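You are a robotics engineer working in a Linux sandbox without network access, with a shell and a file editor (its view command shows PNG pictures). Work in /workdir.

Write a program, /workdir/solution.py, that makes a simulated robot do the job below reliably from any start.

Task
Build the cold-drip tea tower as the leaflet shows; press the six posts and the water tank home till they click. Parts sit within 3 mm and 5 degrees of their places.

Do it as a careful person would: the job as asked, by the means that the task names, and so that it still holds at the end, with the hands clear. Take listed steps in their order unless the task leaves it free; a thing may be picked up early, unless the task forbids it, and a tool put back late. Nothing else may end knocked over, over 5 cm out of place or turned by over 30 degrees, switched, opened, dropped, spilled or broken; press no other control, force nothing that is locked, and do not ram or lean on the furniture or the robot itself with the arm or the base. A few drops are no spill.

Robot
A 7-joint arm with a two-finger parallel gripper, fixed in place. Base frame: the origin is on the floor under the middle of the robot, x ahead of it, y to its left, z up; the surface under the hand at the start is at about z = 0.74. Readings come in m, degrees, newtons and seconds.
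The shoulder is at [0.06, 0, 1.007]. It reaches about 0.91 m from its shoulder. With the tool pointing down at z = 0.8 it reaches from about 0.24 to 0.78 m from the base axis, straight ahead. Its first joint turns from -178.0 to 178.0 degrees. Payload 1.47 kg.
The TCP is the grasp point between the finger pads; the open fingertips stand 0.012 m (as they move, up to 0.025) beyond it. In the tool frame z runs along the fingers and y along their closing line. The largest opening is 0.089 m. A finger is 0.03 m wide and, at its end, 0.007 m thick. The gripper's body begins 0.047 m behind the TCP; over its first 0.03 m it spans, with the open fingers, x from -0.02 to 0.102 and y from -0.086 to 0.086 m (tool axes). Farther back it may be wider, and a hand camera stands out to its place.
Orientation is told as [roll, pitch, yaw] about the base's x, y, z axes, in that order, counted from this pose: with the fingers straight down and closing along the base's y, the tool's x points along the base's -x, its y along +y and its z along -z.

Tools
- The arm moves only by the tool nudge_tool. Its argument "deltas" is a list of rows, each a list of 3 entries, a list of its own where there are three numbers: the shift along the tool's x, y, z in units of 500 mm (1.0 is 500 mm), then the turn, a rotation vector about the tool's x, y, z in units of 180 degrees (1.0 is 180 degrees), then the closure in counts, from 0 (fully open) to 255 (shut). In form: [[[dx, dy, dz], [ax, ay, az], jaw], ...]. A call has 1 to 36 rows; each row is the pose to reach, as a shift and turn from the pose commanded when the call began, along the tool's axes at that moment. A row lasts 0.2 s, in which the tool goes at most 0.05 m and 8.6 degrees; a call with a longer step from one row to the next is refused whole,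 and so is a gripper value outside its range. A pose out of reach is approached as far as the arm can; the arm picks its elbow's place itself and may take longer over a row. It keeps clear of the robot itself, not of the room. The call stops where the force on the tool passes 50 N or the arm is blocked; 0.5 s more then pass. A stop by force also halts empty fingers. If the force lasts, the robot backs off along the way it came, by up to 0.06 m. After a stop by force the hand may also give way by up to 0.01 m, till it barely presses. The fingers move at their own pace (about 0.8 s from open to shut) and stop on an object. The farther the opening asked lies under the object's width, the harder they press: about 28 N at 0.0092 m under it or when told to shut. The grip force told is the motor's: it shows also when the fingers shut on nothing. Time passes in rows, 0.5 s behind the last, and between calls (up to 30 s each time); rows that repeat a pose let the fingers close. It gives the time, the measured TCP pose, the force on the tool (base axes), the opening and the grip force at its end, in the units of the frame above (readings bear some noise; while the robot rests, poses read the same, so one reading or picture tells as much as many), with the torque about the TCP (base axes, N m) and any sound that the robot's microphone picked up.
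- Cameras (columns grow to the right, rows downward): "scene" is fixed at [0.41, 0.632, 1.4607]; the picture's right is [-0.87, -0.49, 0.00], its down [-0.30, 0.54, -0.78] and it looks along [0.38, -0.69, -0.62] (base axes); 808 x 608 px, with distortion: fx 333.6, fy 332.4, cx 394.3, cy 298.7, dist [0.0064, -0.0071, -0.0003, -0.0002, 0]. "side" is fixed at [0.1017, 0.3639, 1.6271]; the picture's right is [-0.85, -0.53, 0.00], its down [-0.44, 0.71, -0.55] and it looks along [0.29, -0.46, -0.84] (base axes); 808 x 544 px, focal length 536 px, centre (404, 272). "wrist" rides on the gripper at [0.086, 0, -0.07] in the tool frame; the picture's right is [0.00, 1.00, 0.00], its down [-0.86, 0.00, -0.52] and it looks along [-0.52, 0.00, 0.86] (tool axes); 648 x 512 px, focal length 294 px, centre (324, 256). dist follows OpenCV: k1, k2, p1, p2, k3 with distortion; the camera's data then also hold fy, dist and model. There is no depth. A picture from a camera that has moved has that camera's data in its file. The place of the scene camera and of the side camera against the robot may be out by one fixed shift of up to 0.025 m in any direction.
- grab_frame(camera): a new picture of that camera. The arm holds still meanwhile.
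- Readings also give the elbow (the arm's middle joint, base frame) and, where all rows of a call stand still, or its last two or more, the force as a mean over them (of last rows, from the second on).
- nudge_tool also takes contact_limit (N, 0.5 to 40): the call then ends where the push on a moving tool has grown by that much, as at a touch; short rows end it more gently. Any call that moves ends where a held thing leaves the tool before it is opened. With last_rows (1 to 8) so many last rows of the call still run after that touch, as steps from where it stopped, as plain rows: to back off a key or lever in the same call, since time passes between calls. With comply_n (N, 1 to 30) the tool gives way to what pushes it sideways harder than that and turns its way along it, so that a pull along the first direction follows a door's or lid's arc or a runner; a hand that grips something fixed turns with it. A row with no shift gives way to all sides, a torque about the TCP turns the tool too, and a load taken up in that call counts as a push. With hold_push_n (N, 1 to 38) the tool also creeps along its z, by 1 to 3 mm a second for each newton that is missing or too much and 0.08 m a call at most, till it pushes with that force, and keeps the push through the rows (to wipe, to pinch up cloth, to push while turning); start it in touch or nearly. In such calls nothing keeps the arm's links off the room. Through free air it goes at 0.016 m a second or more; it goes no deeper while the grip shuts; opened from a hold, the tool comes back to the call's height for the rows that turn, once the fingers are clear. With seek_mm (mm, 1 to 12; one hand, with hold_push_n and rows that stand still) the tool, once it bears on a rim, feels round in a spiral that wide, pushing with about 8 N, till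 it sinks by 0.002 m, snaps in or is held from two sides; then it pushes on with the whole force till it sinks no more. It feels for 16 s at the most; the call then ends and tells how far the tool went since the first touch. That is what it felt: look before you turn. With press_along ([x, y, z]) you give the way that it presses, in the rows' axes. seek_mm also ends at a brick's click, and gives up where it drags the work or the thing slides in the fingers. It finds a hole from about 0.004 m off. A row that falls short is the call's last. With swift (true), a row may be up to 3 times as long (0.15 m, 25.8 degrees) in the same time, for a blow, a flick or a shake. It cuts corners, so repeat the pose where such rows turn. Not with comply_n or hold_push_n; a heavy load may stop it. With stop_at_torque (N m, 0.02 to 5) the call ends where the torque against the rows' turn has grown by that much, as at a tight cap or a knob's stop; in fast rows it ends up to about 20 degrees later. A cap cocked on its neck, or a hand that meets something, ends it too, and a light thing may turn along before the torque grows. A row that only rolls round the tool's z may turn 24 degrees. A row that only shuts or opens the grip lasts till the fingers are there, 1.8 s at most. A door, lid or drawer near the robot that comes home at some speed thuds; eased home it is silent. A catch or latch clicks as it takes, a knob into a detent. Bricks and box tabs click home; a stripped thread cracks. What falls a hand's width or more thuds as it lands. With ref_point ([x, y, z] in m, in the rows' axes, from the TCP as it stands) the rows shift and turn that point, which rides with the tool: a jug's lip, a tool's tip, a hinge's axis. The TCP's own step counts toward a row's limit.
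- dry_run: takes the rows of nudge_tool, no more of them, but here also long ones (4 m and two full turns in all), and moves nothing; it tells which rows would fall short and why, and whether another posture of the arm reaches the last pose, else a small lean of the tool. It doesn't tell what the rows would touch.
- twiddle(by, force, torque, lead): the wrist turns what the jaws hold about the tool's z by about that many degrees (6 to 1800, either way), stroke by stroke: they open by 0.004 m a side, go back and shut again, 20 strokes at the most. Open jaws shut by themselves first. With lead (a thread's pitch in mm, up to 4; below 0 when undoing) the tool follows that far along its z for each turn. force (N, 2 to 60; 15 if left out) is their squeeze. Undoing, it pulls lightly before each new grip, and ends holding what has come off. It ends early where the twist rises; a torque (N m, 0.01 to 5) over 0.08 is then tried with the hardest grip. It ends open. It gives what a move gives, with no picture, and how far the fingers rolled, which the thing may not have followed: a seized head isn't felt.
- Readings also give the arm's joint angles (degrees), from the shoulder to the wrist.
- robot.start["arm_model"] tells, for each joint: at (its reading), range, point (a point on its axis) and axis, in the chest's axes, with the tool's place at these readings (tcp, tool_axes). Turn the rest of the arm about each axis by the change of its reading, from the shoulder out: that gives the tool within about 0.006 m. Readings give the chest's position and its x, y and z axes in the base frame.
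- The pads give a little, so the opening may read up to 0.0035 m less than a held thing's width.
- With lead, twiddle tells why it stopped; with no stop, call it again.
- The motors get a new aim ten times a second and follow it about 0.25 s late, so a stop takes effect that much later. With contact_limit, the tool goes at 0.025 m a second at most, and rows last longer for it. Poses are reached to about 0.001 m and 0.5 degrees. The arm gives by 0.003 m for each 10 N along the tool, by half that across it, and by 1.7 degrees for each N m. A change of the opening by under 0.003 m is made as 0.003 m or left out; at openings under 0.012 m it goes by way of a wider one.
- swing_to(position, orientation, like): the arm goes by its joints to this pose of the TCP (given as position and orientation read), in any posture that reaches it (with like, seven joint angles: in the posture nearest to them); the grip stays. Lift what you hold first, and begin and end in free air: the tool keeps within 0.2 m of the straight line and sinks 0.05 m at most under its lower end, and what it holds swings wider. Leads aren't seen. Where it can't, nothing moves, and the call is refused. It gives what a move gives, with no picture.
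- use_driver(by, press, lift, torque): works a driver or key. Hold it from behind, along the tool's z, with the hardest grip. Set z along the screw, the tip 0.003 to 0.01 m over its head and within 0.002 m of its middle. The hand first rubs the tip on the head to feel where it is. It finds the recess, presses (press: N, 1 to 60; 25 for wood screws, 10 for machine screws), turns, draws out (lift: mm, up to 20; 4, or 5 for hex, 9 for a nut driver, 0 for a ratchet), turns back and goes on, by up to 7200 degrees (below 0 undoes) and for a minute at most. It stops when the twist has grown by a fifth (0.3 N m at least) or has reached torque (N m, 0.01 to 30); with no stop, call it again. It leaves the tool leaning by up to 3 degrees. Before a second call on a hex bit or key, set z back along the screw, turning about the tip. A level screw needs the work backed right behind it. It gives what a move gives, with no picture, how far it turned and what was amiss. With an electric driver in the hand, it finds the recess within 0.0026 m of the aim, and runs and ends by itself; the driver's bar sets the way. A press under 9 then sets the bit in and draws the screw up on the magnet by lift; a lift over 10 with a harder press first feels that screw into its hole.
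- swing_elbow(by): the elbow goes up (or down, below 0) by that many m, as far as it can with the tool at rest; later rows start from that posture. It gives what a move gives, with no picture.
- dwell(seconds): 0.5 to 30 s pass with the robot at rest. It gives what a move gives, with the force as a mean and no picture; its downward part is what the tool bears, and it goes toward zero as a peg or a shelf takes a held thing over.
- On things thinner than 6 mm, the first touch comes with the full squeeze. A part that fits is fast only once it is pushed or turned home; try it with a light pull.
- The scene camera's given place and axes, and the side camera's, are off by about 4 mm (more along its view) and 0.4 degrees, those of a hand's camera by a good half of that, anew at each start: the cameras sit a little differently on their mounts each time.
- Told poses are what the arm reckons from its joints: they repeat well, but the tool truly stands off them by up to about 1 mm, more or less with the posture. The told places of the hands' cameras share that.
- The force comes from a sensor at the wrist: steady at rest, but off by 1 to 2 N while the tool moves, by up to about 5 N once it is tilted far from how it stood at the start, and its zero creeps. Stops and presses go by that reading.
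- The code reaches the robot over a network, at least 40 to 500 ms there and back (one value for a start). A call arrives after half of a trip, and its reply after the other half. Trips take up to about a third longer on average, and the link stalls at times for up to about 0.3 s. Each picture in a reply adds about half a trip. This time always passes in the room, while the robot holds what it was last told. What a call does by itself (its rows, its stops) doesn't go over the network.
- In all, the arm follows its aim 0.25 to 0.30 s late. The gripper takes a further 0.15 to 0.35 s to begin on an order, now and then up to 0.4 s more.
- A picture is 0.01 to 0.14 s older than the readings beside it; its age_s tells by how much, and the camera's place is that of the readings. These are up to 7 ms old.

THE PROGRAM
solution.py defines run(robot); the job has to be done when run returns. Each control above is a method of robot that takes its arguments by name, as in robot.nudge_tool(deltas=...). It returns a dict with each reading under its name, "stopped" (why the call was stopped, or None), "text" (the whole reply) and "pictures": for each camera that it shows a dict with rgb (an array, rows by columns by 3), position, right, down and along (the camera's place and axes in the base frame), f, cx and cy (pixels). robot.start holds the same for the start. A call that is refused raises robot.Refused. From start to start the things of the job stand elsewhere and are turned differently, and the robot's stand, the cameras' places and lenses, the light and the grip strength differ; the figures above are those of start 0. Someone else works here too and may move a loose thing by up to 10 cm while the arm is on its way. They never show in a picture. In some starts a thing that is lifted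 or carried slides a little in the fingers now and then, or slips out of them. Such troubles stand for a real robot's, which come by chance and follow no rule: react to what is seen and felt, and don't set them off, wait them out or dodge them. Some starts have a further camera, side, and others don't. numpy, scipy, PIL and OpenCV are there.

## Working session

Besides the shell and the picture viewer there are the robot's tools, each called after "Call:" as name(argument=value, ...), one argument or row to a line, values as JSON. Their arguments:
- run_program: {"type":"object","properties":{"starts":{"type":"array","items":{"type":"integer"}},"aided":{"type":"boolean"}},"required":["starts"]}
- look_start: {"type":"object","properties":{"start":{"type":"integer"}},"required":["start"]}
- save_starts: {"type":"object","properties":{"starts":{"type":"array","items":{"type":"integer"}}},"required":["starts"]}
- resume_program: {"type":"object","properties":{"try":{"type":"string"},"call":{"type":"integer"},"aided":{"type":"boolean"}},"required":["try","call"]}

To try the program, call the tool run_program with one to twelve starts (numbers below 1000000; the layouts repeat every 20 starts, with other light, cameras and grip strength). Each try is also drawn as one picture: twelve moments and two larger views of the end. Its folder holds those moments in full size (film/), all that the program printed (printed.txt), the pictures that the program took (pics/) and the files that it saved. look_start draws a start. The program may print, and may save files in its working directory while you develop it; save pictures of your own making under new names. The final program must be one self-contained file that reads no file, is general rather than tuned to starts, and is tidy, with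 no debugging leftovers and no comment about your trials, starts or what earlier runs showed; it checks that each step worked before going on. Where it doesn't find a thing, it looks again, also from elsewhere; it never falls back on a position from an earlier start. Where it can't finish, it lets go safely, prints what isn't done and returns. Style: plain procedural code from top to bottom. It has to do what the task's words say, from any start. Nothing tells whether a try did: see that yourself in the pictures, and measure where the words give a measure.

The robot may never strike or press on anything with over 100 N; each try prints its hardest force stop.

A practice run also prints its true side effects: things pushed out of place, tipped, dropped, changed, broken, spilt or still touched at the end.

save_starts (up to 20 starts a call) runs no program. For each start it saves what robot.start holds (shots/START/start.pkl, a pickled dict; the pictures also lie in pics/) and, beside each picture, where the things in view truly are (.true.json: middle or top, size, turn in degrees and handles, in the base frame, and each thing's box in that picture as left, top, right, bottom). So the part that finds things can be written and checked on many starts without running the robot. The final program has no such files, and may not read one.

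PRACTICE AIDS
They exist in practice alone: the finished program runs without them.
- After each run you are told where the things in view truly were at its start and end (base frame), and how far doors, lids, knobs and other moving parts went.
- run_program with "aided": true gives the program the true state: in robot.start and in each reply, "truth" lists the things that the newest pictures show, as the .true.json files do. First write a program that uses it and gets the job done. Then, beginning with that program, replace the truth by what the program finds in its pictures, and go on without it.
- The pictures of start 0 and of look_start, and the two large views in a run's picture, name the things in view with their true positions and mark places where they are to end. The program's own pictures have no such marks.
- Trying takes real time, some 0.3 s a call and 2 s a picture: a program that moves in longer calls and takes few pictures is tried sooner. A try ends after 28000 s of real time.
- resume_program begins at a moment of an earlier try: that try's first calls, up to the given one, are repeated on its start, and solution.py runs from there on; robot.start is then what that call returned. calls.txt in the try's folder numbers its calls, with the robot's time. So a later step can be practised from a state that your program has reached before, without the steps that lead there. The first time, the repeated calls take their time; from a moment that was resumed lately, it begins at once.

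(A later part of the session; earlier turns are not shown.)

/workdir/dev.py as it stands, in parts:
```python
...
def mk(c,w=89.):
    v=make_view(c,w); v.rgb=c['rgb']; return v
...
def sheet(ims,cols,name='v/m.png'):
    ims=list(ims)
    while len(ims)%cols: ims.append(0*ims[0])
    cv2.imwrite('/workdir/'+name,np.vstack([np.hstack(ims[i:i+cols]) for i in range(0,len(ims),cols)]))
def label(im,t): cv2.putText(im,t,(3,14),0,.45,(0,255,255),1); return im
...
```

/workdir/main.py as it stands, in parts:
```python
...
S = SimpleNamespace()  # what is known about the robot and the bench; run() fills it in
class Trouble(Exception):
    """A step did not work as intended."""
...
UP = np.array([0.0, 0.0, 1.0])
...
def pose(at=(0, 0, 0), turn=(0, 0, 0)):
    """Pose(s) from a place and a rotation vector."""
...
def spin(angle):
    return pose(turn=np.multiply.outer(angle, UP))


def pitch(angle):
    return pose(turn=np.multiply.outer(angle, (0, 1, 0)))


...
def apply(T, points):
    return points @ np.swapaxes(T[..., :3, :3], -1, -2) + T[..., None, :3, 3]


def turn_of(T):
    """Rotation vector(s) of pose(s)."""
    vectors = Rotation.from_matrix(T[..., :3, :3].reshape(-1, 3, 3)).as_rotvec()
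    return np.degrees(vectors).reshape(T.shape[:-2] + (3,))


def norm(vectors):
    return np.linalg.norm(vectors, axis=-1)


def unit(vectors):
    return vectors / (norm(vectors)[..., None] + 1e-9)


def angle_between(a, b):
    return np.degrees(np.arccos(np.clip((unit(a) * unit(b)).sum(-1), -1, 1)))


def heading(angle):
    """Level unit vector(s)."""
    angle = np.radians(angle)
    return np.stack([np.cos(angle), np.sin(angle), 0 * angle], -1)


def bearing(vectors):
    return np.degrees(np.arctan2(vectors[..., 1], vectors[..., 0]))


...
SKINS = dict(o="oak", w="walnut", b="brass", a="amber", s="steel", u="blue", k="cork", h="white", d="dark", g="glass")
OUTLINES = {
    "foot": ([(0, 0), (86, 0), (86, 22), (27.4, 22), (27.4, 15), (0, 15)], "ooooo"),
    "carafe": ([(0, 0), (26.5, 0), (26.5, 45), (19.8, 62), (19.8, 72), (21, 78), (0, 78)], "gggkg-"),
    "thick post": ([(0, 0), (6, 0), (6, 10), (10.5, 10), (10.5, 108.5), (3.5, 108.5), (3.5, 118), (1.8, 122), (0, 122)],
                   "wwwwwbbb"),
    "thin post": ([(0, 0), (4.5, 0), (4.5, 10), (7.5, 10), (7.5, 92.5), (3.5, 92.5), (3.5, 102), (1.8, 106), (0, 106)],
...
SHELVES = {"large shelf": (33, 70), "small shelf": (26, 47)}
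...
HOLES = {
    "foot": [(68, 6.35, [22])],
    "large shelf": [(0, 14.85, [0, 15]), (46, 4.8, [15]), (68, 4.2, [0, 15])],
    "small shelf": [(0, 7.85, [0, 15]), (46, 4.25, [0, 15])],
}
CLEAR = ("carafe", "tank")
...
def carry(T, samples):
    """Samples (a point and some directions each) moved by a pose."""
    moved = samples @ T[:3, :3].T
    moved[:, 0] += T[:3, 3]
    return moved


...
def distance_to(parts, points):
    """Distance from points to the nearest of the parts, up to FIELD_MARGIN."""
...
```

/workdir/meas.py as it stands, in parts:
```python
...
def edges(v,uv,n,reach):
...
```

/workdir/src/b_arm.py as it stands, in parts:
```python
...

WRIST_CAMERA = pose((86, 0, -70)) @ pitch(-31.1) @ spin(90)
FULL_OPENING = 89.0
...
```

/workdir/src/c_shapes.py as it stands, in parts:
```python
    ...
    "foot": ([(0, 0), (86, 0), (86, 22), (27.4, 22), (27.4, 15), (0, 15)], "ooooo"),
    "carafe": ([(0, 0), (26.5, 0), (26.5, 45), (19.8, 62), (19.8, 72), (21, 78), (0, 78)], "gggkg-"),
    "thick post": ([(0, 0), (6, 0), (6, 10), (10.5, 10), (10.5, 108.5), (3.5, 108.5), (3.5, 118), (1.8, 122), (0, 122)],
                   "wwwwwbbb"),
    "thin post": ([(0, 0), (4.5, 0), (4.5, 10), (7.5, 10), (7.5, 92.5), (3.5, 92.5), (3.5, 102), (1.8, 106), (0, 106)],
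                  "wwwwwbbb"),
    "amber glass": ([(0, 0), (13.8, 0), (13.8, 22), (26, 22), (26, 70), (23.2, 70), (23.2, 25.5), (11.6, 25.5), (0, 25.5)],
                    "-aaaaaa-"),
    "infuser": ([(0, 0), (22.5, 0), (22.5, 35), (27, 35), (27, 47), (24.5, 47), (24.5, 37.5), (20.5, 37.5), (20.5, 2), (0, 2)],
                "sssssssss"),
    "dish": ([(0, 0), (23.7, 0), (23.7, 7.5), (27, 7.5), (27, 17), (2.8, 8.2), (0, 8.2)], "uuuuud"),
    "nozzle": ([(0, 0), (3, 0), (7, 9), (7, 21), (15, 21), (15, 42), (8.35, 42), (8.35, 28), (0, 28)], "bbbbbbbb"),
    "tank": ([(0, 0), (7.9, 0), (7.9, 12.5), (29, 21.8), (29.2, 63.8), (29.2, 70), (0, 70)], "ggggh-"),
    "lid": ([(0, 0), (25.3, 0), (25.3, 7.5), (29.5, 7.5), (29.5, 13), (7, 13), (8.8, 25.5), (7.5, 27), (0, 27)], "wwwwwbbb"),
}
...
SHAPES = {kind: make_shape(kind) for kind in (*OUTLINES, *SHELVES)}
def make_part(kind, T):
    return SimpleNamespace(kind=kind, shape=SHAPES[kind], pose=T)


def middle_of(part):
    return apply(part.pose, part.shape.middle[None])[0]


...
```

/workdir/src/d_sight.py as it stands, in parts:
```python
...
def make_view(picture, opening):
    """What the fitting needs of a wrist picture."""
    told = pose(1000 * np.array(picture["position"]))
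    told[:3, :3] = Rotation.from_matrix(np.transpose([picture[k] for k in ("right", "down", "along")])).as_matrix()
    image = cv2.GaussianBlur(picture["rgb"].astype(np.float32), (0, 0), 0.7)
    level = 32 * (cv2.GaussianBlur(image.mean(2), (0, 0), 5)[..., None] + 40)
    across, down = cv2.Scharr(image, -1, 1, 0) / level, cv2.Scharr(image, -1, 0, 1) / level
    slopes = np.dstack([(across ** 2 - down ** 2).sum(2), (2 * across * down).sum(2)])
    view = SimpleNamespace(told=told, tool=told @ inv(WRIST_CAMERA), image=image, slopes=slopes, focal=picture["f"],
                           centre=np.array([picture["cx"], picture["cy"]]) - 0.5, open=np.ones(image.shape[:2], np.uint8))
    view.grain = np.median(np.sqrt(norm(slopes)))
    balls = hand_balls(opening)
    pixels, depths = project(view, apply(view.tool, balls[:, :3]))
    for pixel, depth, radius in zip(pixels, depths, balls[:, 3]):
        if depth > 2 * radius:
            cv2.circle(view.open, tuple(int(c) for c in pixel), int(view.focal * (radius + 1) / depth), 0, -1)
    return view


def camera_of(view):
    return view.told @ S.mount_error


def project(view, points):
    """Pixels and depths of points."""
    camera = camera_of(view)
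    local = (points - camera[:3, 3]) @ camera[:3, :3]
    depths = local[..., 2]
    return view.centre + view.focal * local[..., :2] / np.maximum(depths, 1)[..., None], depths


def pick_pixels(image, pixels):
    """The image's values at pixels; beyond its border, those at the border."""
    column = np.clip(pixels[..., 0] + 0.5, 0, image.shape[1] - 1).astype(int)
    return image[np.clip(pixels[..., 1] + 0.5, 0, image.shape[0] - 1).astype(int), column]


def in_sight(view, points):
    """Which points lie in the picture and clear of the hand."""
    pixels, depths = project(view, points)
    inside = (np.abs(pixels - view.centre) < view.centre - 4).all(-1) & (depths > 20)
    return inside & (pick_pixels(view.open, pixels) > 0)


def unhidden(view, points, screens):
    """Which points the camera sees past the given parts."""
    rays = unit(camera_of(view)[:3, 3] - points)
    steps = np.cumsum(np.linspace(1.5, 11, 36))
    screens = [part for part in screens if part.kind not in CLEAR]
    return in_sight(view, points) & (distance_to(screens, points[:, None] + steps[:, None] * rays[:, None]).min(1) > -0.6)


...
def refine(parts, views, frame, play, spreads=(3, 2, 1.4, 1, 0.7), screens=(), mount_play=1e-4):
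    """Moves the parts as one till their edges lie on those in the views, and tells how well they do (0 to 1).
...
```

```bash
cd /workdir; python - <<'E'
s=open('src/c_shapes.py').read()
s=s.replace('[(0, 0), (25.3, 0), (25.3, 7.5), (29.5, 7.5), (29.5, 13), (7, 13), (8.8, 25.5), (7.5, 27), (0, 27)], "wwwwwbbb")','[(0, 0), (25.3, 0), (25.3, 7.5), (29.4, 7.5), (29.4, 11.3), (7.3, 13), (8.8, 24.5), (7.5, 27), (0, 27)],\n            "wwwwwbbb")')
s=s.replace('(23.2, 25.5), (11.6, 25.5), (0, 25.5)','(23.2, 26.4), (11.6, 26), (0, 26)').replace('(24.5, 37.5), (20.5, 37.5), (20.5, 2), (0, 2)','(24.3, 38), (20.4, 38), (20.4, 3), (0, 3)')
s=s.replace('(27, 7.5), (27, 17)','(26.9, 7.5), (26.8, 16.8)').replace('(15, 21), (15, 42)','(14.9, 21), (14.9, 42)').replace('(19.8, 62)','(19.7, 61.5)').replace('(7.5, 92.5), (3.5, 92.5)','(7.5, 92.3), (3.5, 92.3)').replace('(10.5, 108.5), (3.5, 108.5)','(10.5, 108.3), (3.5, 108.3)')
open('src/c_shapes.py','w').write(s)
s=open('src/b_arm.py').read()
s=s.replace('pose((86, 0, -70)) @ pitch(-31.1)','pose((86, 0, -70.3)) @ pitch(-31.13)')
open('src/b_arm.py','w').write(s)
E
cat >> dev.py <<'E'
NAMES={'tower foot':'foot','small carafe':'carafe','large oak shelf':'large shelf','amber brewing glass':'amber glass','steel infuser':'infuser','drip dish':'dish','small oak shelf':'small shelf','drip nozzle':'nozzle','tank lid':'lid','thick post':'thick post','thin post':'thin post','water tank':'tank'}
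def load(n):
    d=glob.glob(f'/workdir/runs/0[01][09]_start{n}/data.pkl')[0]
    out,truth=pickle.load(open(d,'rb')); vs=[]
    for tag,c,T,w in out:
        v=mk(c,w); v.tag=tag; vs.append(v)
    return vs,truth
E
cat > a.py <<'E'
from dev import *
GT={}
for n in range(20,40):
    S.mount_error=np.eye(4)
    vs,truth=load(n); parts=[]
    truth.sort(key=lambda t:t['name']!='tower foot')
    for t in truth:
        k=NAMES[t['name']]; sh=SHAPES[k]; c=1000*np.array(t['centre'])
        if any(p.kind==k and norm(middle_of(p)-c)<25 for p in parts): continue
        use=[v for v in vs if in_sight(v,c[None])[0]]
        best=None
        opts=[(0,0)] if t['tilt']<3 else [(a,b) for a in (-90,90,0,180) for b in (t['tilt'],180-t['tilt'],-t['tilt'])]
        for a,b in opts:
          for s in ((90,) if k!='nozzle' else (90,) if not b else range(0,360,30)):
            T=spin(t['yaw']+a)@pitch(b)@spin(s); P=apply(spin(-t['yaw'])@T,sh.edges[:,0]); T[:3,3]=c-apply(spin(t['yaw']),((P.max(0)+P.min(0))/2)[None])[0]
            p=make_part(k,T); fr=p.pose@pose(sh.middle)
            tl=3 if b else .01
            if k=='foot':
                for it in range(2): f=refine([p],use,fr,(5,5,5,.01,.01,5),spreads=(5,3,2,1.4,1,.7),mount_play=np.array([3,3,3,.5,.5,.5]))
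                print(n,'cal',S.mount_error[:3,3],turn_of(S.mount_error),'foot',middle_of(p)-c,'%.2f'%f,len(use))
            else: f=refine([p],use,fr,(3,3,3,tl,tl,3 if 'shelf' in k or k=='nozzle' else .01),spreads=(2,1.4,1,.7))
            if best is None or f>best[0]: best=(f,p,a,b)
        f,p,a,b=best; parts.append(p)
        if f<.5 or b: print('    ',k,'%.2f'%f,len(use),a,b,'axis',p.pose[:3,2],middle_of(p)-c)
    GT[n]=([(p.kind,p.pose) for p in parts],S.mount_error)
pickle.dump(GT,open('gt.pkl','wb'))
E
python a.py
```

```text
20 cal [0.4  1.06 1.07] [0.28 0.05 0.22] foot [-0.18 -0.32  1.13] 0.83 8
     carafe 0.50 8 0 0 axis [0. 0. 1.] [-0.51 -0.39  0.82]
     nozzle 0.28 5 0 0 axis [-0. -0.  1.] [0.47 3.47 0.04]
     tank 0.43 7 90 90 axis [ 0.45  0.9  -0.  ] [-0.91 -1.79  1.56]
21 cal [-1.35 -2.13 -5.63] [ 0.08  0.25 -0.  ] foot [-0.55 -1.78 -0.6 ] 0.72 12
     carafe 0.31 12 0 0 axis [-0. -0.  1.] [-0.26 -1.37 -0.76]
     amber glass 0.43 9 0 0 axis [-0. -0.  1.] [-0.34 -1.55  0.34]
     nozzle 0.20 12 0 0 axis [-0.  0.  1.] [ 0.86 -5.31  0.71]
     tank 0.38 8 -90 -90 axis [ 0.24 -0.97  0.01] [-1.6   0.21 -0.1 ]
22 cal [ 2.26  1.51 -2.15] [-0.03  0.01 -0.22] foot [-0.27 -0.47 -0.76] 0.73 11
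     carafe 0.39 4 0 0 axis [0. 0. 1.] [ 0.55 -1.4   1.9 ]
     amber glass 0.46 5 0 0 axis [-0.  0.  1.] [ 0.78  0.36 -1.02]
     nozzle 0.26 8 0 0 axis [-0. -0.  1.] [ 2.11 -3.86 -0.53]
     lid 0.33 2 0 0 axis [-0. -0.  1.] [-0.7  -1.54 -1.49]
     tank 0.46 8 90 -90 axis [ 0.9  -0.43  0.01] [-1.24 -0.05  0.06]
23 cal [2.05 0.65 2.39] [ 0.13 -0.17 -0.28] foot [ 0.88 -0.21 -0.21] 0.82 11
     carafe 0.41 10 0 0 axis [0. 0. 1.] [-0.   -0.72 -0.67]
     amber glass 0.48 5 0 0 axis [0. 0. 1.] [ 1.02 -1.63  0.56]
     nozzle 0.23 7 0 0 axis [0. 0. 1.] [-1.11 -3.49  0.69]
     tank 0.19 8 -90 136 axis [-0.57 -0.34 -0.75] [6.64 2.32 7.6 ]
24 cal [-1.22  1.68  1.04] [-0.07 -0.2   0.03] foot [-0.23 -0.94 -1.47] 0.81 12
     carafe 0.42 8 0 0 axis [0. 0. 1.] [ 0.51 -0.3  -1.7 ]
     amber glass 0.49 12 0 0 axis [-0. -0.  1.] [ 0.99 -0.4  -2.19]
     dish 0.48 6 0 0 axis [ 0. -0.  1.] [-1.09 -0.6  -1.36]
     nozzle 0.62 9 -90 90 axis [0.55 0.83 0.02] [-4.11  2.41  0.55]
     tank 0.55 10 90 90 axis [-0.44  0.9  -0.01] [ 0.81 -1.86 -0.44]
25 cal [-1.9   3.04 -0.32] [ 0.01 -0.11 -0.18] foot [-0.04  0.52 -0.36] 0.78 11
     carafe 0.41 7 0 0 axis [ 0. -0.  1.] [ 1.12 -0.74 -0.45]
     amber glass 0.48 10 90 -85 axis [0.86 0.49 0.11] [ 0.96  0.   -1.06]
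     nozzle 0.25 7 0 0 axis [0. 0. 1.] [ 4.6  -3.77  0.14]
     tank 0.30 4 90 90 axis [-0.68 -0.74  0.  ] [ 1.08  1.5  -0.1 ]
26 cal [-0.96  0.42 -5.83] [ 0.23 -0.25  0.01] foot [0.1  1.07 0.31] 0.84 11
     carafe 0.40 9 0 0 axis [0. 0. 1.] [0.22 0.52 0.37]
     nozzle 0.23 7 0 0 axis [-0.  0.  1.] [ 3.91 -3.72 -0.86]
     tank 0.19 9 90 90 axis [-0.92 -0.38 -0.02] [-0.45  0.09  1.51]
27 cal [ 0.17 -0.31  1.11] [ 0.02 -0.06 -0.16] foot [ 0.29 -0.16  0.15] 0.81 11
     carafe 0.40 8 0 0 axis [0. 0. 1.] [ 0.03 -0.49 -0.11]
     amber glass 0.46 6 0 0 axis [0. 0. 1.] [0.97 0.11 1.66]
     nozzle 0.24 5 0 0 axis [-0.  0.  1.] [-4.71  1.81  1.72]
     tank 0.36 6 -90 -90 axis [-1.    0.08  0.  ] [ 1.67  0.31 -0.15]
28 cal [-1.18  0.34  0.48] [-0.06 -0.12 -0.11] foot [ 0.06 -0.05  0.  ] 0.82 12
     carafe 0.49 7 0 0 axis [ 0. -0.  1.] [0.7  0.42 0.2 ]
     nozzle 0.26 9 0 0 axis [-0.  0.  1.] [ 4.98  5.12 -1.77]
     tank 0.51 8 -90 90 axis [-0.7   0.71 -0.  ] [ 0.33 -0.31  0.51]
29 cal [-2.64  2.48  1.99] [0.06 0.11 0.06] foot [-0.14  0.74  0.14] 0.80 10
     carafe 0.40 5 0 0 axis [-0.  0.  1.] [0.79 0.5  0.07]
     amber glass 0.46 4 0 0 axis [-0.  0.  1.] [0.51 0.39 0.94]
     dish 0.48 4 0 0 axis [ 0. -0.  1.] [-0.94  1.94  1.03]
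     nozzle 0.27 5 0 0 axis [-0. -0.  1.] [-0.45  4.5   1.15]
     tank 0.40 4 180 90 axis [0.73 0.68 0.01] [-0.77 -0.04  0.62]
30 cal [0.04 1.07 3.07] [ 0.13 -0.11  0.24] foot [-1.05 -0.15 -0.76] 0.66 14
     carafe 0.31 9 0 0 axis [0. 0. 1.] [-0.48  0.57  0.13]
     amber glass 0.41 3 90 90 axis [0.82 0.58 0.02] [-1.08  0.98  1.41]
     infuser 0.44 14 0 0 axis [0. 0. 1.] [-0.4  -0.07  0.35]
     small shelf 0.48 17 0 0 axis [-0. -0.  1.] [-7.68 -8.82 -0.04]
     nozzle 0.49 3 -90 90 axis [0.95 0.3  0.03] [ 1.76 -4.03  0.92]
     thick post 0.47 9 0 0 axis [ 0. -0.  1.] [-0.31  0.74  1.71]
     thin post 0.49 8 0 0 axis [0. 0. 1.] [-0.71  0.23  1.92]
     thin post 0.48 10 0 0 axis [0. 0. 1.] [-1.16 -0.19  1.18]
     thin post 0.49 9 0 0 axis [0. 0. 1.] [-0.86  0.2   0.84]
     tank 0.14 14 0 -90 axis [-1.    0.02  0.03] [ 0.44  0.14 -0.91]
31 cal [-1.95 -1.82  3.91] [-0.01  0.34  0.23] foot [ 1.05  0.53 -0.5 ] 0.76 17
     carafe 0.41 5 0 0 axis [ 0. -0.  1.] [ 1.08 -0.57 -0.19]
     amber glass 0.50 7 0 0 axis [0. 0. 1.] [ 0.28  0.26 -0.72]
     nozzle 0.25 11 0 0 axis [-0. -0.  1.] [-5.17  2.23 -1.1 ]
     tank 0.51 8 90 90 axis [ 0.21 -0.98  0.01] [ 0.37  0.91 -0.22]
32 cal [-2.54 -1.31 -0.31] [0.   0.11 0.08] foot [ 0.21 -0.88 -0.44] 0.73 14
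     carafe 0.31 9 0 0 axis [0. 0. 1.] [ 1.17 -0.72 -0.78]
     amber glass 0.45 2 0 0 axis [-0.  0.  1.] [ 0.18 -1.37 -2.02]
     nozzle 0.23 4 0 0 axis [0. 0. 1.] [-4.5   3.06  1.4 ]
     tank 0.41 10 90 -90 axis [1.   0.07 0.  ] [-1.35 -0.24  0.07]
33 cal [-0.18  1.52  3.95] [-0.02 -0.    0.09] foot [-0.4   0.67  0.39] 0.79 11
     carafe 0.39 8 0 0 axis [ 0. -0.  1.] [0.46 0.23 0.96]
     amber glass 0.46 3 0 0 axis [-0.  0.  1.] [-0.6   0.99  0.99]
     nozzle 0.24 3 0 0 axis [ 0. -0.  1.] [3.8  3.38 0.84]
     tank 0.49 9 90 90 axis [ 0.6  -0.8   0.01] [-1.    2.08  0.95]
34 cal [-0.63 -0.47 -3.95] [ 0.16  0.12 -0.04] foot [-0.03 -0.56  0.64] 0.75 15
     carafe 0.35 10 0 0 axis [ 0. -0.  1.] [ 0.54 -0.98  0.78]
     amber glass 0.46 13 0 0 axis [-0. -0.  1.] [ 0.5  -0.81  1.56]
     dish 0.42 15 0 0 axis [-0.  0.  1.] [-0.09 -1.61 -0.1 ]
     nozzle 0.21 8 0 0 axis [-0. -0.  1.] [ 3.51 -3.57  0.44]
     tank 0.19 12 90 83 axis [-0.45 -0.88  0.12] [ 2.06  2.42 -3.73]
35 cal [ 0.12 -1.5   5.97] [ 0.11  0.09 -0.39] foot [-1.19 -0.32  0.24] 0.78 11
     carafe 0.42 5 0 0 axis [ 0. -0.  1.] [-0.29  0.02  0.24]
     nozzle 0.26 10 0 0 axis [0. 0. 1.] [-2.38 -3.03  0.04]
     tank 0.46 12 -90 90 axis [0.68 0.74 0.01] [-1.96 -1.85  0.68]
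36 cal [ 3.02  0.3  -2.56] [-0.09 -0.06 -0.18] foot [-0.42 -0.6  -0.78] 0.73 14
     carafe 0.36 10 0 0 axis [0. 0. 1.] [-0.02 -0.44 -0.47]
     amber glass 0.50 7 0 0 axis [-0.  0.  1.] [-0.49 -0.97 -0.93]
     nozzle 0.22 13 0 0 axis [0. 0. 1.] [-3.44 -2.81  0.17]
     tank 0.40 8 90 90 axis [ 0.17 -0.98  0.01] [-0.93  0.38  0.06]
37 cal [-0.62 -1.52 -1.55] [-0.31  0.09  0.24] foot [-0.24 -0.22 -0.18] 0.73 14
     carafe 0.34 5 0 0 axis [0. 0. 1.] [-0.09 -0.66  0.47]
     amber glass 0.46 4 0 0 axis [-0. -0.  1.] [ 0.62 -0.06  0.13]
     nozzle 0.18 12 0 0 axis [-0.  0.  1.] [5.39 1.64 0.08]
     tank 0.15 6 0 137 axis [ 0.54  0.39 -0.74] [-6.47 -6.63  9.08]
38 cal [ 0.14 -0.35  0.11] [ 0.07  0.18 -0.02] foot [-0.69 -1.42 -0.57] 0.75 15
     carafe 0.34 10 0 0 axis [0. 0. 1.] [ 0.19 -0.42 -0.61]
     amber glass 0.49 8 0 0 axis [-0. -0.  1.] [ 0.44 -0.82 -0.51]
     nozzle 0.21 5 0 0 axis [ 0. -0.  1.] [2.74 4.56 0.49]
     tank 0.41 13 90 90 axis [ 0.51 -0.86  0.01] [-1.32 -0.13 -0.14]
39 cal [-0.81  0.17 -2.14] [-0.17  0.31 -0.13] foot [0.05 1.41 0.45] 0.67 17
     carafe 0.30 10 0 0 axis [0. 0. 1.] [-0.01  0.96  0.94]
     amber glass 0.47 11 0 0 axis [-0. -0.  1.] [0.31 0.92 1.06]
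     nozzle 0.19 14 0 0 axis [0. 0. 1.] [-3.83 -1.12  1.02]
     thin post 0.50 9 0 0 axis [ 0. -0.  1.] [-0.85  1.49  1.6 ]
     thin post 0.49 8 0 0 axis [ 0. -0.  1.] [-0.43  1.12  1.94]
     tank 0.36 16 90 90 axis [ 0.69 -0.72  0.01] [-1.27  2.59  1.39]
```

```bash
cd /workdir; sed -i "s/for s in ((90,) if k!='nozzle' else (90,) if not b/for s in ((90,) if k!='nozzle' else (-90,) if not b/" a.py; python a.py | grep nozzle | cut -c1-30 | tr '\n' ' '; cat > a.py <<'E'
from dev import *
GT=pickle.load(open('gt.pkl','rb')); D={}
def feat(v):
    L=np.log(v.image+4); F=np.dstack([L[...,0]-L[...,1],L[...,2]-L[...,1],L[...,1]])
    return F
for n in range(20,40):
    vs,_=load(n); parts=[make_part(*a) for a in GT[n][0]]; S.mount_error=GT[n][1]; refs=[]
    for v in vs:
        F=feat(v); g=(F[...,0]<-.1)&(v.open>0)&(F[...,2]>3.8)
        if g.mean()<.1: continue
        ref=np.median(F[g],0); refs.append(ref); F=F-ref
        gg=cv2.erode(cv2.morphologyEx(g.astype('u1'),cv2.MORPH_CLOSE,np.ones((3,3))),np.ones((5,5)))>0
        D.setdefault('table',[]).append(F[gg][::200])
        for p in parts:
            if p.kind=='tank' and n in(23,26,30,34,37): continue
            f=carry(p.pose,p.shape.faces); ray=unit(camera_of(v)[:3,3]-f[:,0]); c=(ray*f[:,1]).sum(1)
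            ok=(c>.3); ok[ok]=unhidden(v,f[ok,0],parts)
            X=pick_pixels(F,project(v,f[:,0])[0])
            for s in set(p.shape.skins): 
                nm=list(SKINS.values())[s]
                D.setdefault(nm+(' '+p.kind if nm in('glass','brass','dark') else ''),[]).append(X[ok&(p.shape.skins==s)][::3])
    print(n,np.mean(refs,0),np.std(refs,0),end=' |')
D={k:np.vstack(v) for k,v in D.items()}; pickle.dump(D,open('col.pkl','wb')); print()
ims=[]
for k,X in D.items():
    if len(X)<200: continue
    print('%-18s'%k,len(X),np.percentile(X,[10,50,90],0).T.ravel())
    im=[]
    for j,rg in((1,(-2.5,1.5)),(2,(-2,1.2))):
        H=np.histogram2d(X[:,j],X[:,0],bins=(160,160),range=(rg,(-.6,1.4)))[0][::-1]; H=cv2.GaussianBlur(H,(0,0),.8); I=cv2.applyColorMap((255*(H/H.max())**.4).astype('u1'),cv2.COLORMAP_VIRIDIS)
        y0=int(160*rg[1]/(rg[1]-rg[0])); I[y0,::4]=255; I[::4,48]=255; I[::8,88]=255; I[::8,128]=255; im.append(I)
    ims.append(label(np.hstack(im),k))
sheet(ims,5)
E
python a.py
```

```text
     nozzle 0.62 9 -90 90 axis      nozzle 0.49 3 -90 90 axis 20 [-0.15 -0.09  4.86] [0.   0.   0.07] |21 [-0.12 -0.14  4.97] [0.   0.   0.09] |22 [-0.14 -0.13  4.75] [0.01 0.01 0.09] |23 [-0.14 -0.11  4.88] [0.01 0.01 0.07] |24 [-0.11 -0.12  5.01] [0.   0.   0.07] |25 [-0.16 -0.1   4.73] [0.01 0.   0.07] |26 [-0.14 -0.12  4.91] [0.   0.   0.06] |27 [-0.14 -0.16  4.79] [0.01 0.01 0.09] |28 [-0.19 -0.07  5.  ] [0.   0.01 0.05] |29 [-0.18 -0.05  4.83] [0.01 0.   0.07] |30 [-0.17 -0.1   4.82] [0.   0.01 0.06] |31 [-0.15 -0.11  4.85] [0.01 0.   0.09] |32 [-0.15 -0.13  4.77] [0.01 0.01 0.08] |33 [-0.12 -0.13  4.91] [0.   0.   0.06] |34 [-0.12 -0.13  5.15] [0.   0.   0.06] |35 [-0.14 -0.14  4.73] [0.   0.   0.05] |36 [-0.15 -0.11  4.78] [0.01 0.   0.09] |37 [-0.17 -0.1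   4.85] [0.   0.   0.07] |38 [-0.13 -0.12  4.81] [0.   0.   0.06] |39 [-0.11 -0.15  4.91] [0.   0.   0.05] |
table              214229 [-0.01 -0.    0.01 -0.01 -0.    0.01 -0.15  0.    0.11]
oak                170300 [ 0.33  0.38  0.42 -0.35 -0.31 -0.22 -0.45 -0.02  0.12]
dark foot          2107 [ 0.37  0.48  0.61 -0.75 -0.48 -0.19 -1.73 -1.21 -0.78]
glass carafe       12587 [-0.    0.03  0.14 -0.    0.03  0.07 -0.17 -0.04  0.19]
cork               1296 [ 0.19  0.35  0.41 -0.38 -0.27 -0.03 -0.39 -0.26  0.11]
dark large shelf   1701 [ 0.37  0.45  0.63 -0.81 -0.46 -0.27 -1.64 -0.85 -0.16]
glass large shelf  2866 [ 0.02  0.29  0.45 -0.49 -0.22  0.02 -1.22 -0.79 -0.37]
amber              14950 [ 0.29  0.54  0.65 -0.64 -0.35 -0.11 -0.72 -0.51 -0.28]
steel              14152 [ 0.05  0.12  0.14  0.03  0.1   0.12 -0.59 -0.24  0.25]
dark dish          335 [-0.21 -0.09  0.05  0.2   0.7   0.98 -1.66 -0.99 -0.34]
blue               11791 [-0.14 -0.06  0.07  0.18  0.55  0.66 -0.82 -0.33  0.1 ]
dark small shelf   754 [ 0.38  0.47  0.63 -0.79 -0.47 -0.29 -1.63 -0.82 -0.19]
glass small shelf  746 [ 0.14  0.44  0.54 -0.65 -0.44  0.02 -1.51 -0.99 -0.39]
dark nozzle        601 [ 0.01  0.09  0.32 -0.51 -0.01  0.05 -1.16 -0.68 -0.17]
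brass nozzle       5660 [ 0.19  0.34  0.55 -1.33 -0.76 -0.39 -0.88 -0.46  0.17]
walnut             44758 [ 0.21  0.42  0.5  -0.32 -0.19 -0.02 -1.27 -0.81 -0.31]
brass lid          1968 [ 0.25  0.38  0.66 -1.06 -0.69 -0.33 -1.27 -0.04  0.42]
brass thick post   2110 [ 0.16  0.35  0.47 -0.77 -0.46 -0.   -0.96 -0.4   0.22]
brass thin post    2161 [ 0.15  0.33  0.44 -0.75 -0.4   0.02 -0.94 -0.36  0.29]
glass tank         11059 [ 0.02  0.05  0.12  0.02  0.05  0.08 -0.07  0.12  0.28]
white              1277 [0.11 0.14 0.16 0.04 0.07 0.1  0.1  0.49 0.63]
```

View /workdir/v/m.png

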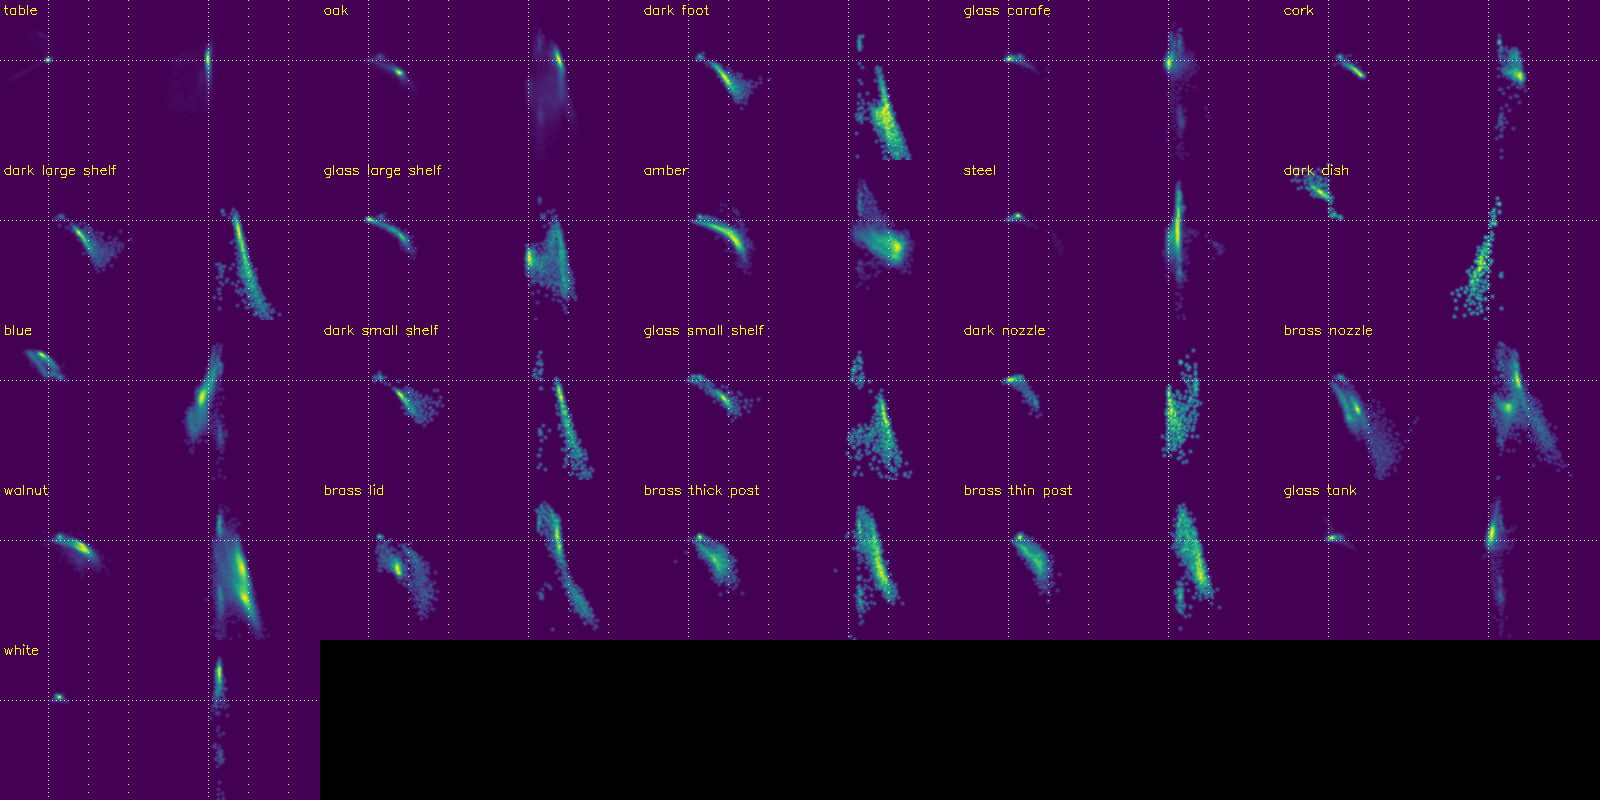

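```bash
cd /workdir; cat > src/e_find.py <<'E'


# ---------------------------------------------------------------- finding the parts

# Colour of each skin against the bench's green, as (warmth, purpleness, brightness): middle and spread.
TONES = dict(oak=((0.70, 0.07, -0.15), (0.10, 0.05, 0.30)), walnut=((0.60, 0.22, -0.80), (0.18, 0.07, 0.30)),
             brass=((1.20, -0.50, -0.30), (0.40, 0.22, 0.70)), amber=((0.90, 0.17, -0.50), (0.25, 0.09, 0.18)),
             steel=((0.03, 0.21, -0.25), (0.05, 0.04, 0.30)), blue=((-0.60, 0.48, -0.35), (0.25, 0.14, 0.50)),
             cork=((0.60, 0.08, -0.15), (0.18, 0.05, 0.22)), white=((0.06, 0.20, 0.50), (0.05, 0.05, 0.15)),
             dark=((0.50, 0.10, -1.40), (0.80, 0.40, 0.45)), glass=((0.00, 0.11, 0.08), (0.05, 0.035, 0.20)),
             bench=((0.00, 0.00, -0.15), (0.03, 0.025, 0.50)))
MARKS = {"foot": "oak", "large shelf": "oak", "small shelf": "oak", "thick post": "walnut", "thin post": "walnut",
         "lid": "walnut", "carafe": "cork", "amber glass": "amber", "infuser": "steel", "dish": "blue",
         "nozzle": "brass", "tank": "white"}
TILE, REACH = 60, 930


def tones_of(view):
    red, green, blue = np.log(view.image + 4).transpose(2, 0, 1)
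    return np.dstack([red - blue, red + blue - 2 * green, green])


def learn_green(views):
    """The bench's colour: the commonest of the greens."""
    tones = np.vstack([tones_of(view)[::4, ::4][view.open[::4, ::4] > 0] for view in views])
    tones = tones[(tones[:, 1] < -0.12) & (np.abs(tones[:, 0]) < 0.3)]
    if len(tones) < 2000:
        raise Trouble("the bench is not in sight")
    S.green = np.median(tones, 0)
    S.green = np.median(tones[norm((tones - S.green)[:, :2]) < 0.05], 0)


def likeness(view, skin):
    """How much each pixel looks like the skin (0 to 1); the hand and the border look like nothing."""
    if "tones" not in view.kept:
        tones = tones_of(view) - np.float32(S.green)
        bench = norm(tones[..., :2]) < 0.04
        if bench.mean() > 0.05:
            tones[..., 2] -= np.median(tones[bench, 2])
        view.kept["tones"] = tones
    if skin not in view.kept:
        middle, spread = np.float32(TONES[skin])
        off = (((view.kept["tones"] - middle) / spread) ** 2).sum(-1)
        view.kept[skin] = np.pad((view.open / (1 + (off / 5) ** 3))[1:-1, 1:-1], 1).astype(np.float16)
    return view.kept[skin]


def top_view(views, skin, spots, height):
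    """The mean likeness to a skin over the views, at a height above each spot, and how many views see it."""
    total, seen = np.zeros((2,) + spots.shape[:-1])
    for view in views:
        points = spots + height * UP
        sees = in_sight(view, points)
        total += sees * pick_pixels(likeness(view, skin), project(view, points)[0])
        seen += sees
    return total / np.maximum(seen, 1), seen


def attitudes(kind, any_way):
    """Ways in which a part can rest on the bench, or lean on something, as poses over the origin."""
    shape = SHAPES[kind]
    step = np.degrees(8 / shape.radius)
    if kind == "foot":
        turns = spin(np.arange(0, 120, 6.0))
    elif kind in SHELVES:
        turns = np.vstack([pitch(flip) @ spin(np.arange(0, 120, step)) for flip in (0, 180)])
        if any_way:
            turns = np.vstack([pose(turn=22 * way) @ turns for way in heading(np.arange(0.0, 360, 45))])
    else:
        hull = cv2.convexHull(np.float32(OUTLINES[kind][0]))[:, 0]
        sides = np.roll(hull, -1, 0) - hull
        tilts = np.round(bearing(sides[norm(sides) > 5]) / 3) * 3
        tilts = np.linspace(0, 180, int(120 / step) + 1) if any_way else {0, *np.abs(tilts[tilts != -90])}
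        counts = [max(1, int(360 * np.sin(np.radians(tilt)) / step)) for tilt in tilts]
        turns = np.vstack([spin(np.arange(count) * 360 / count) @ pitch(tilt) for tilt, count in zip(tilts, counts)])
    poses = turns @ pose(-shape.middle)
    poses[:, 2, 3] -= apply(poses, shape.edges[:, 0])[..., 2].min(1)
    return poses


def colour_scores(kind, poses, shifts, views):
    """How well the part's colours, and their absence round it, match the views: a score per pose and shift."""
    shape = SHAPES[kind]
    names = list(SKINS.values())
    plain = (shape.skins != names.index("dark")) | (kind != "nozzle")
    radial = (shape.faces[:, 0, :2] * shape.faces[:, 1, :2]).sum(1)
    chance = np.random.default_rng(0)
    scores = np.zeros((len(poses), len(shifts)))
    shares = np.bincount(shape.skins[plain]) ** 0.3
    for skin in np.flatnonzero(shares):
        chosen = chance.permutation(np.flatnonzero(shape.skins == skin))[:250]
        points, normals = apply(poses, shape.faces[chosen, 0]), shape.faces[chosen, 1] @ np.swapaxes(poses[:, :3, :3], 1, 2)
        for view in views:
            image = likeness(view, names[skin])
            facing = (normals * unit(camera_of(view)[:3, 3] - points)).sum(-1)
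            rim = (np.abs(facing) < 0.3) & (radial[chosen] > -1)
            centre = points.mean((0, 1))
            moves = project(view, centre + shifts)[0] - project(view, centre)[0]
            moves = np.round(moves).astype(np.int32) @ np.int32([1, image.shape[1]])
            for samples, usable, sign in ((points, (facing > 0.1) | (kind in CLEAR), 1), (points + 6 * normals, rim, -0.7)):
                order = np.argsort(~usable, axis=1, kind="stable")[:, :32]
                weights = np.take_along_axis(usable, order, 1).astype(np.float32)
                weights *= sign * shares[skin] / shares.sum() / np.maximum(weights.sum(1, keepdims=True), 4)
                pixels = project(view, np.take_along_axis(samples, order[..., None], 1))[0]
                index = np.round(pixels).astype(np.int32) @ np.int32([1, image.shape[1]])
                values = image.ravel().take(index[..., None] + moves, mode="clip")
                scores += (weights[:, None] @ values.astype(np.float32))[:, 0]
    return scores / len(views)


def best_views(views, point, radius, count):
    """The nearest views that show the space round a point."""
    probes = point + radius * np.vstack([0 * UP, heading(np.arange(0.0, 360, 45))])
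    shown = np.array([in_sight(view, probes).mean() for view in views])
    costs = np.array([norm(camera_of(view)[:3, 3] - point) for view in views]) / (shown + 0.01) ** 2
    return [views[k] for k in np.argsort(costs)[:count] if shown[k] > 0.6]


def tilt_of(T):
    return angle_between(T[..., :3, 2], UP)


def settle_on(part, views, screens):
    """Refines a loose part's pose and tells how well its edges fit."""
    def play(tilt):
        return 6, 6, 6, tilt, tilt, 6 if part.kind in HOLES or part.kind == "nozzle" else 0.01

    refine([part], views, part.pose @ pose(part.shape.middle), play(8), (4, 3, 2, 1.4), screens)
    if part.kind == "nozzle":
        turns = part.pose @ spin(np.arange(0.0, 360, 10))
        knobs = apply(turns, np.array([(x, y, 27) for x in (22, 26) for y in (-3, 0, 3)]))
        darkness = sum(pick_pixels(likeness(view, "dark") - likeness(view, "brass"), project(view, knobs)[0]).sum(1) for view in views)
        part.pose = turns[darkness.argmax()]
    level = min(tilt_of(part.pose), 180 - tilt_of(part.pose)) < 4
    if level:
        part.pose = levelled(part.pose, middle_of(part))
    return refine([part], views, part.pose @ pose(part.shape.middle), play(0.01 if level else 8), (2, 1.4, 1, 0.7), screens)


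def levelled(T, pivot):
    """The pose turned about a point so that its z axis is plumb."""
    return pose(pivot) @ pose(turn=np.degrees(np.cross(T[:3, 2], UP * np.sign(T[2, 2])))) @ pose(-pivot) @ T


def rate(part, views, screens):
    """Refines a guessed part and gives it a score from its edges and colours."""
    views = best_views(views, middle_of(part), part.shape.radius, 6)
    part.score = 0.0
    if views:
        edges = settle_on(part, views, screens)
        colours = colour_scores(part.kind, part.pose[None], np.zeros((1, 3)), views)[0, 0]
        sunk = max(0, S.table - apply(part.pose, part.shape.edges[:, 0])[:, 2].min() - 4)
        part.score = np.sqrt(edges * max(colours, 0)) * min(1, 0.6 + 0.2 * len(views)) - 0.02 * sunk
    return part.score


def overlaps(part, others):
    def inside(a, b):
        return (distance_to([b], apply(a.pose, a.shape.faces[::3, 0])) < 1).mean() > 0.15

    return any(inside(part, other) or inside(other, part) for other in others)


def search(kind, views, known, near=None, any_way=False):
    """The likeliest poses of a kind of part, over the whole bench or near a point, as scored parts."""
    centre, radius = (S.shoulder, REACH) if near is None else (near, 150)
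    count = int(2 * radius / TILE) + 1
    steps = (np.arange(count * 10) + 0.5) * TILE / 10 - count * TILE / 2
    spots = np.stack(np.meshgrid(centre[0] + steps, centre[1] + steps, [S.table], indexing="ij"), -1)[:, :, 0]
    marked = np.max([top_view(views, MARKS[kind], spots, height)[0] for height in (10, 30, 65)], 0)
    marked = ndimage.uniform_filter((marked > 0.3) * 1.0, 16)[5::10, 5::10] > 0.01
    bench = ndimage.uniform_filter(top_view(views, "bench", spots, 0)[0], 34)[5::10, 5::10] > 0.1
    tiles = spots[5::10, 5::10][marked & bench]
    poses = attitudes(kind, any_way)
    shifts = np.mgrid[-28:32:4, -28:32:4, :25:8].reshape(3, -1).T
    guesses = []
    for tile in tiles[norm((tiles - centre)[:, :2]) < radius]:
        chosen = best_views(views, tile + 30 * UP, 30, 4)
        if chosen:
            scores = colour_scores(kind, pose(tile) @ poses, shifts, chosen) - 0.002 * shifts[:, 2]
            for k in np.argsort(-scores.max(1))[:6]:
                guesses.append((scores[k].max(), make_part(kind, pose(tile + shifts[scores[k].argmax()]) @ poses[k])))
    tried, found = [], []
    for _, part in sorted(guesses, key=lambda guess: -guess[0]):
        beside = [axis for middle, axis in tried if norm(middle - middle_of(part)) < 25]
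        if len(beside) < 5 and all(angle_between(axis, part.pose[:3, 2]) > 10 for axis in beside) and not overlaps(part, known):
            tried.append((middle_of(part), part.pose[:3, 2]))
            if rate(part, views, known) > 0.1 and not overlaps(part, known):
                found.append(part)
            if len(tried) >= (30 if "post" in kind else 16):
                break
    return sorted(found, key=lambda part: -part.score)
E
sed -i 's/open=np.ones(image.shape\[:2\], np.uint8))/open=np.ones(image.shape[:2], np.uint8),\n                           kept={})/' src/d_sight.py
cat > a.py <<'E'
from dev import *
GT=pickle.load(open('gt.pkl','rb'))
for k in SHAPES: print(k,len(attitudes(k,False)),len(attitudes(k,True)),np.unique(tilt_of(attitudes(k,False)).round()),end='; ')
print()
for n in map(int,sys.argv[1:]):
    vs,_=load(n); vs=[v for v in vs if v.tag!='foot']; gt=[make_part(*a) for a in GT[n][0]]; S.mount_error=GT[n][1]; learn_green(vs)
    for k in SHAPES:
        t=time.time(); f=search(k,vs,[]); s=''
        for p in f[:7]:
            d=[(norm(middle_of(p)-middle_of(g)),g) for g in gt]; d,g=min(d,key=lambda x:x[0])
            a=angle_between(p.pose[:3,2],g.pose[:3,2])
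            s+=' %.2f%s'%(p.score,('*' if d<4 and a<6 else '(%.0f,%.0f)'%(d,a)) if g.kind==k and d<40 else '['+g.kind[:5]+']' if d<40 else '-')
        print(n,'%-12s %.0fs'%(k,time.time()-t),s)
E
python a.py 30
```

```text
foot 20 20 [0.]; carafe 74 274 [  0.  90.  99. 180.]; thick post 132 486 [  0.  66.  90. 123.]; thin post 120 340 [  0.  72.  90. 111.]; amber glass 94 234 [  0.  60.  90. 117.]; infuser 80 158 [  0.  84.  90. 120.]; dish 49 96 [  0.  66.  90. 162.]; nozzle 62 98 [  0.  60.  90. 120. 180.]; tank 63 274 [  0.  45.  90. 180.]; lid 35 102 [  0.  60. 144. 180.]; large shelf 46 368 [  0. 180.]; small shelf 34 272 [  0. 180.]; 
30 foot         6s  0.77* 0.27(24,0) 0.23(37,0) 0.20- 0.17- 0.17- 0.16-
30 carafe       18s  0.33* 0.22[tank] 0.21[tank] 0.21[tank] 0.20[tank] 0.19[tank] 0.18[small]
30 thick post   20s  0.57* 0.54* 0.53* 0.34- 0.33- 0.32- 0.30[amber]
30 thin post    17s  0.51* 0.46* 0.42[thick] 0.36[thick] 0.34[thick] 0.28- 0.28-
30 amber glass  10s  0.45* 0.42- 0.38- 0.35- 0.34(13,23) 0.33(8,26) 0.33-
30 infuser      6s  0.51(4,0) 0.37(1,91) 0.37(14,84) 0.36(9,85) 0.34(18,119) 0.32(22,79) 0.23-
30 dish         2s  0.70* 0.58(7,178) 0.58(7,180) 0.57(6,177) 0.57(6,177) 0.31(18,92) 0.24(24,83)
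30 nozzle       2s  0.42(14,97) 0.40(20,175) 0.39(16,29) 0.37(19,42) 0.37(13,148) 0.34(14,152) 0.27(26,158)
30 tank         7s  0.47(1,27) 0.47(1,27) 0.47(1,27) 0.26(9,41) 0.21(23,22) 0.21(21,51) 0.21(33,34)
30 lid          5s  0.65* 0.34- 0.34- 0.33- 0.32- 0.32- 0.31(11,133)
30 large shelf  15s  0.62(0,180) 0.62* 0.22[small] 0.21[small] 0.20- 0.16- 0.16-
30 small shelf  9s  0.49[large] 0.48[large] 0.47(0,180) 0.43* 0.26- 0.24- 0.22-
```

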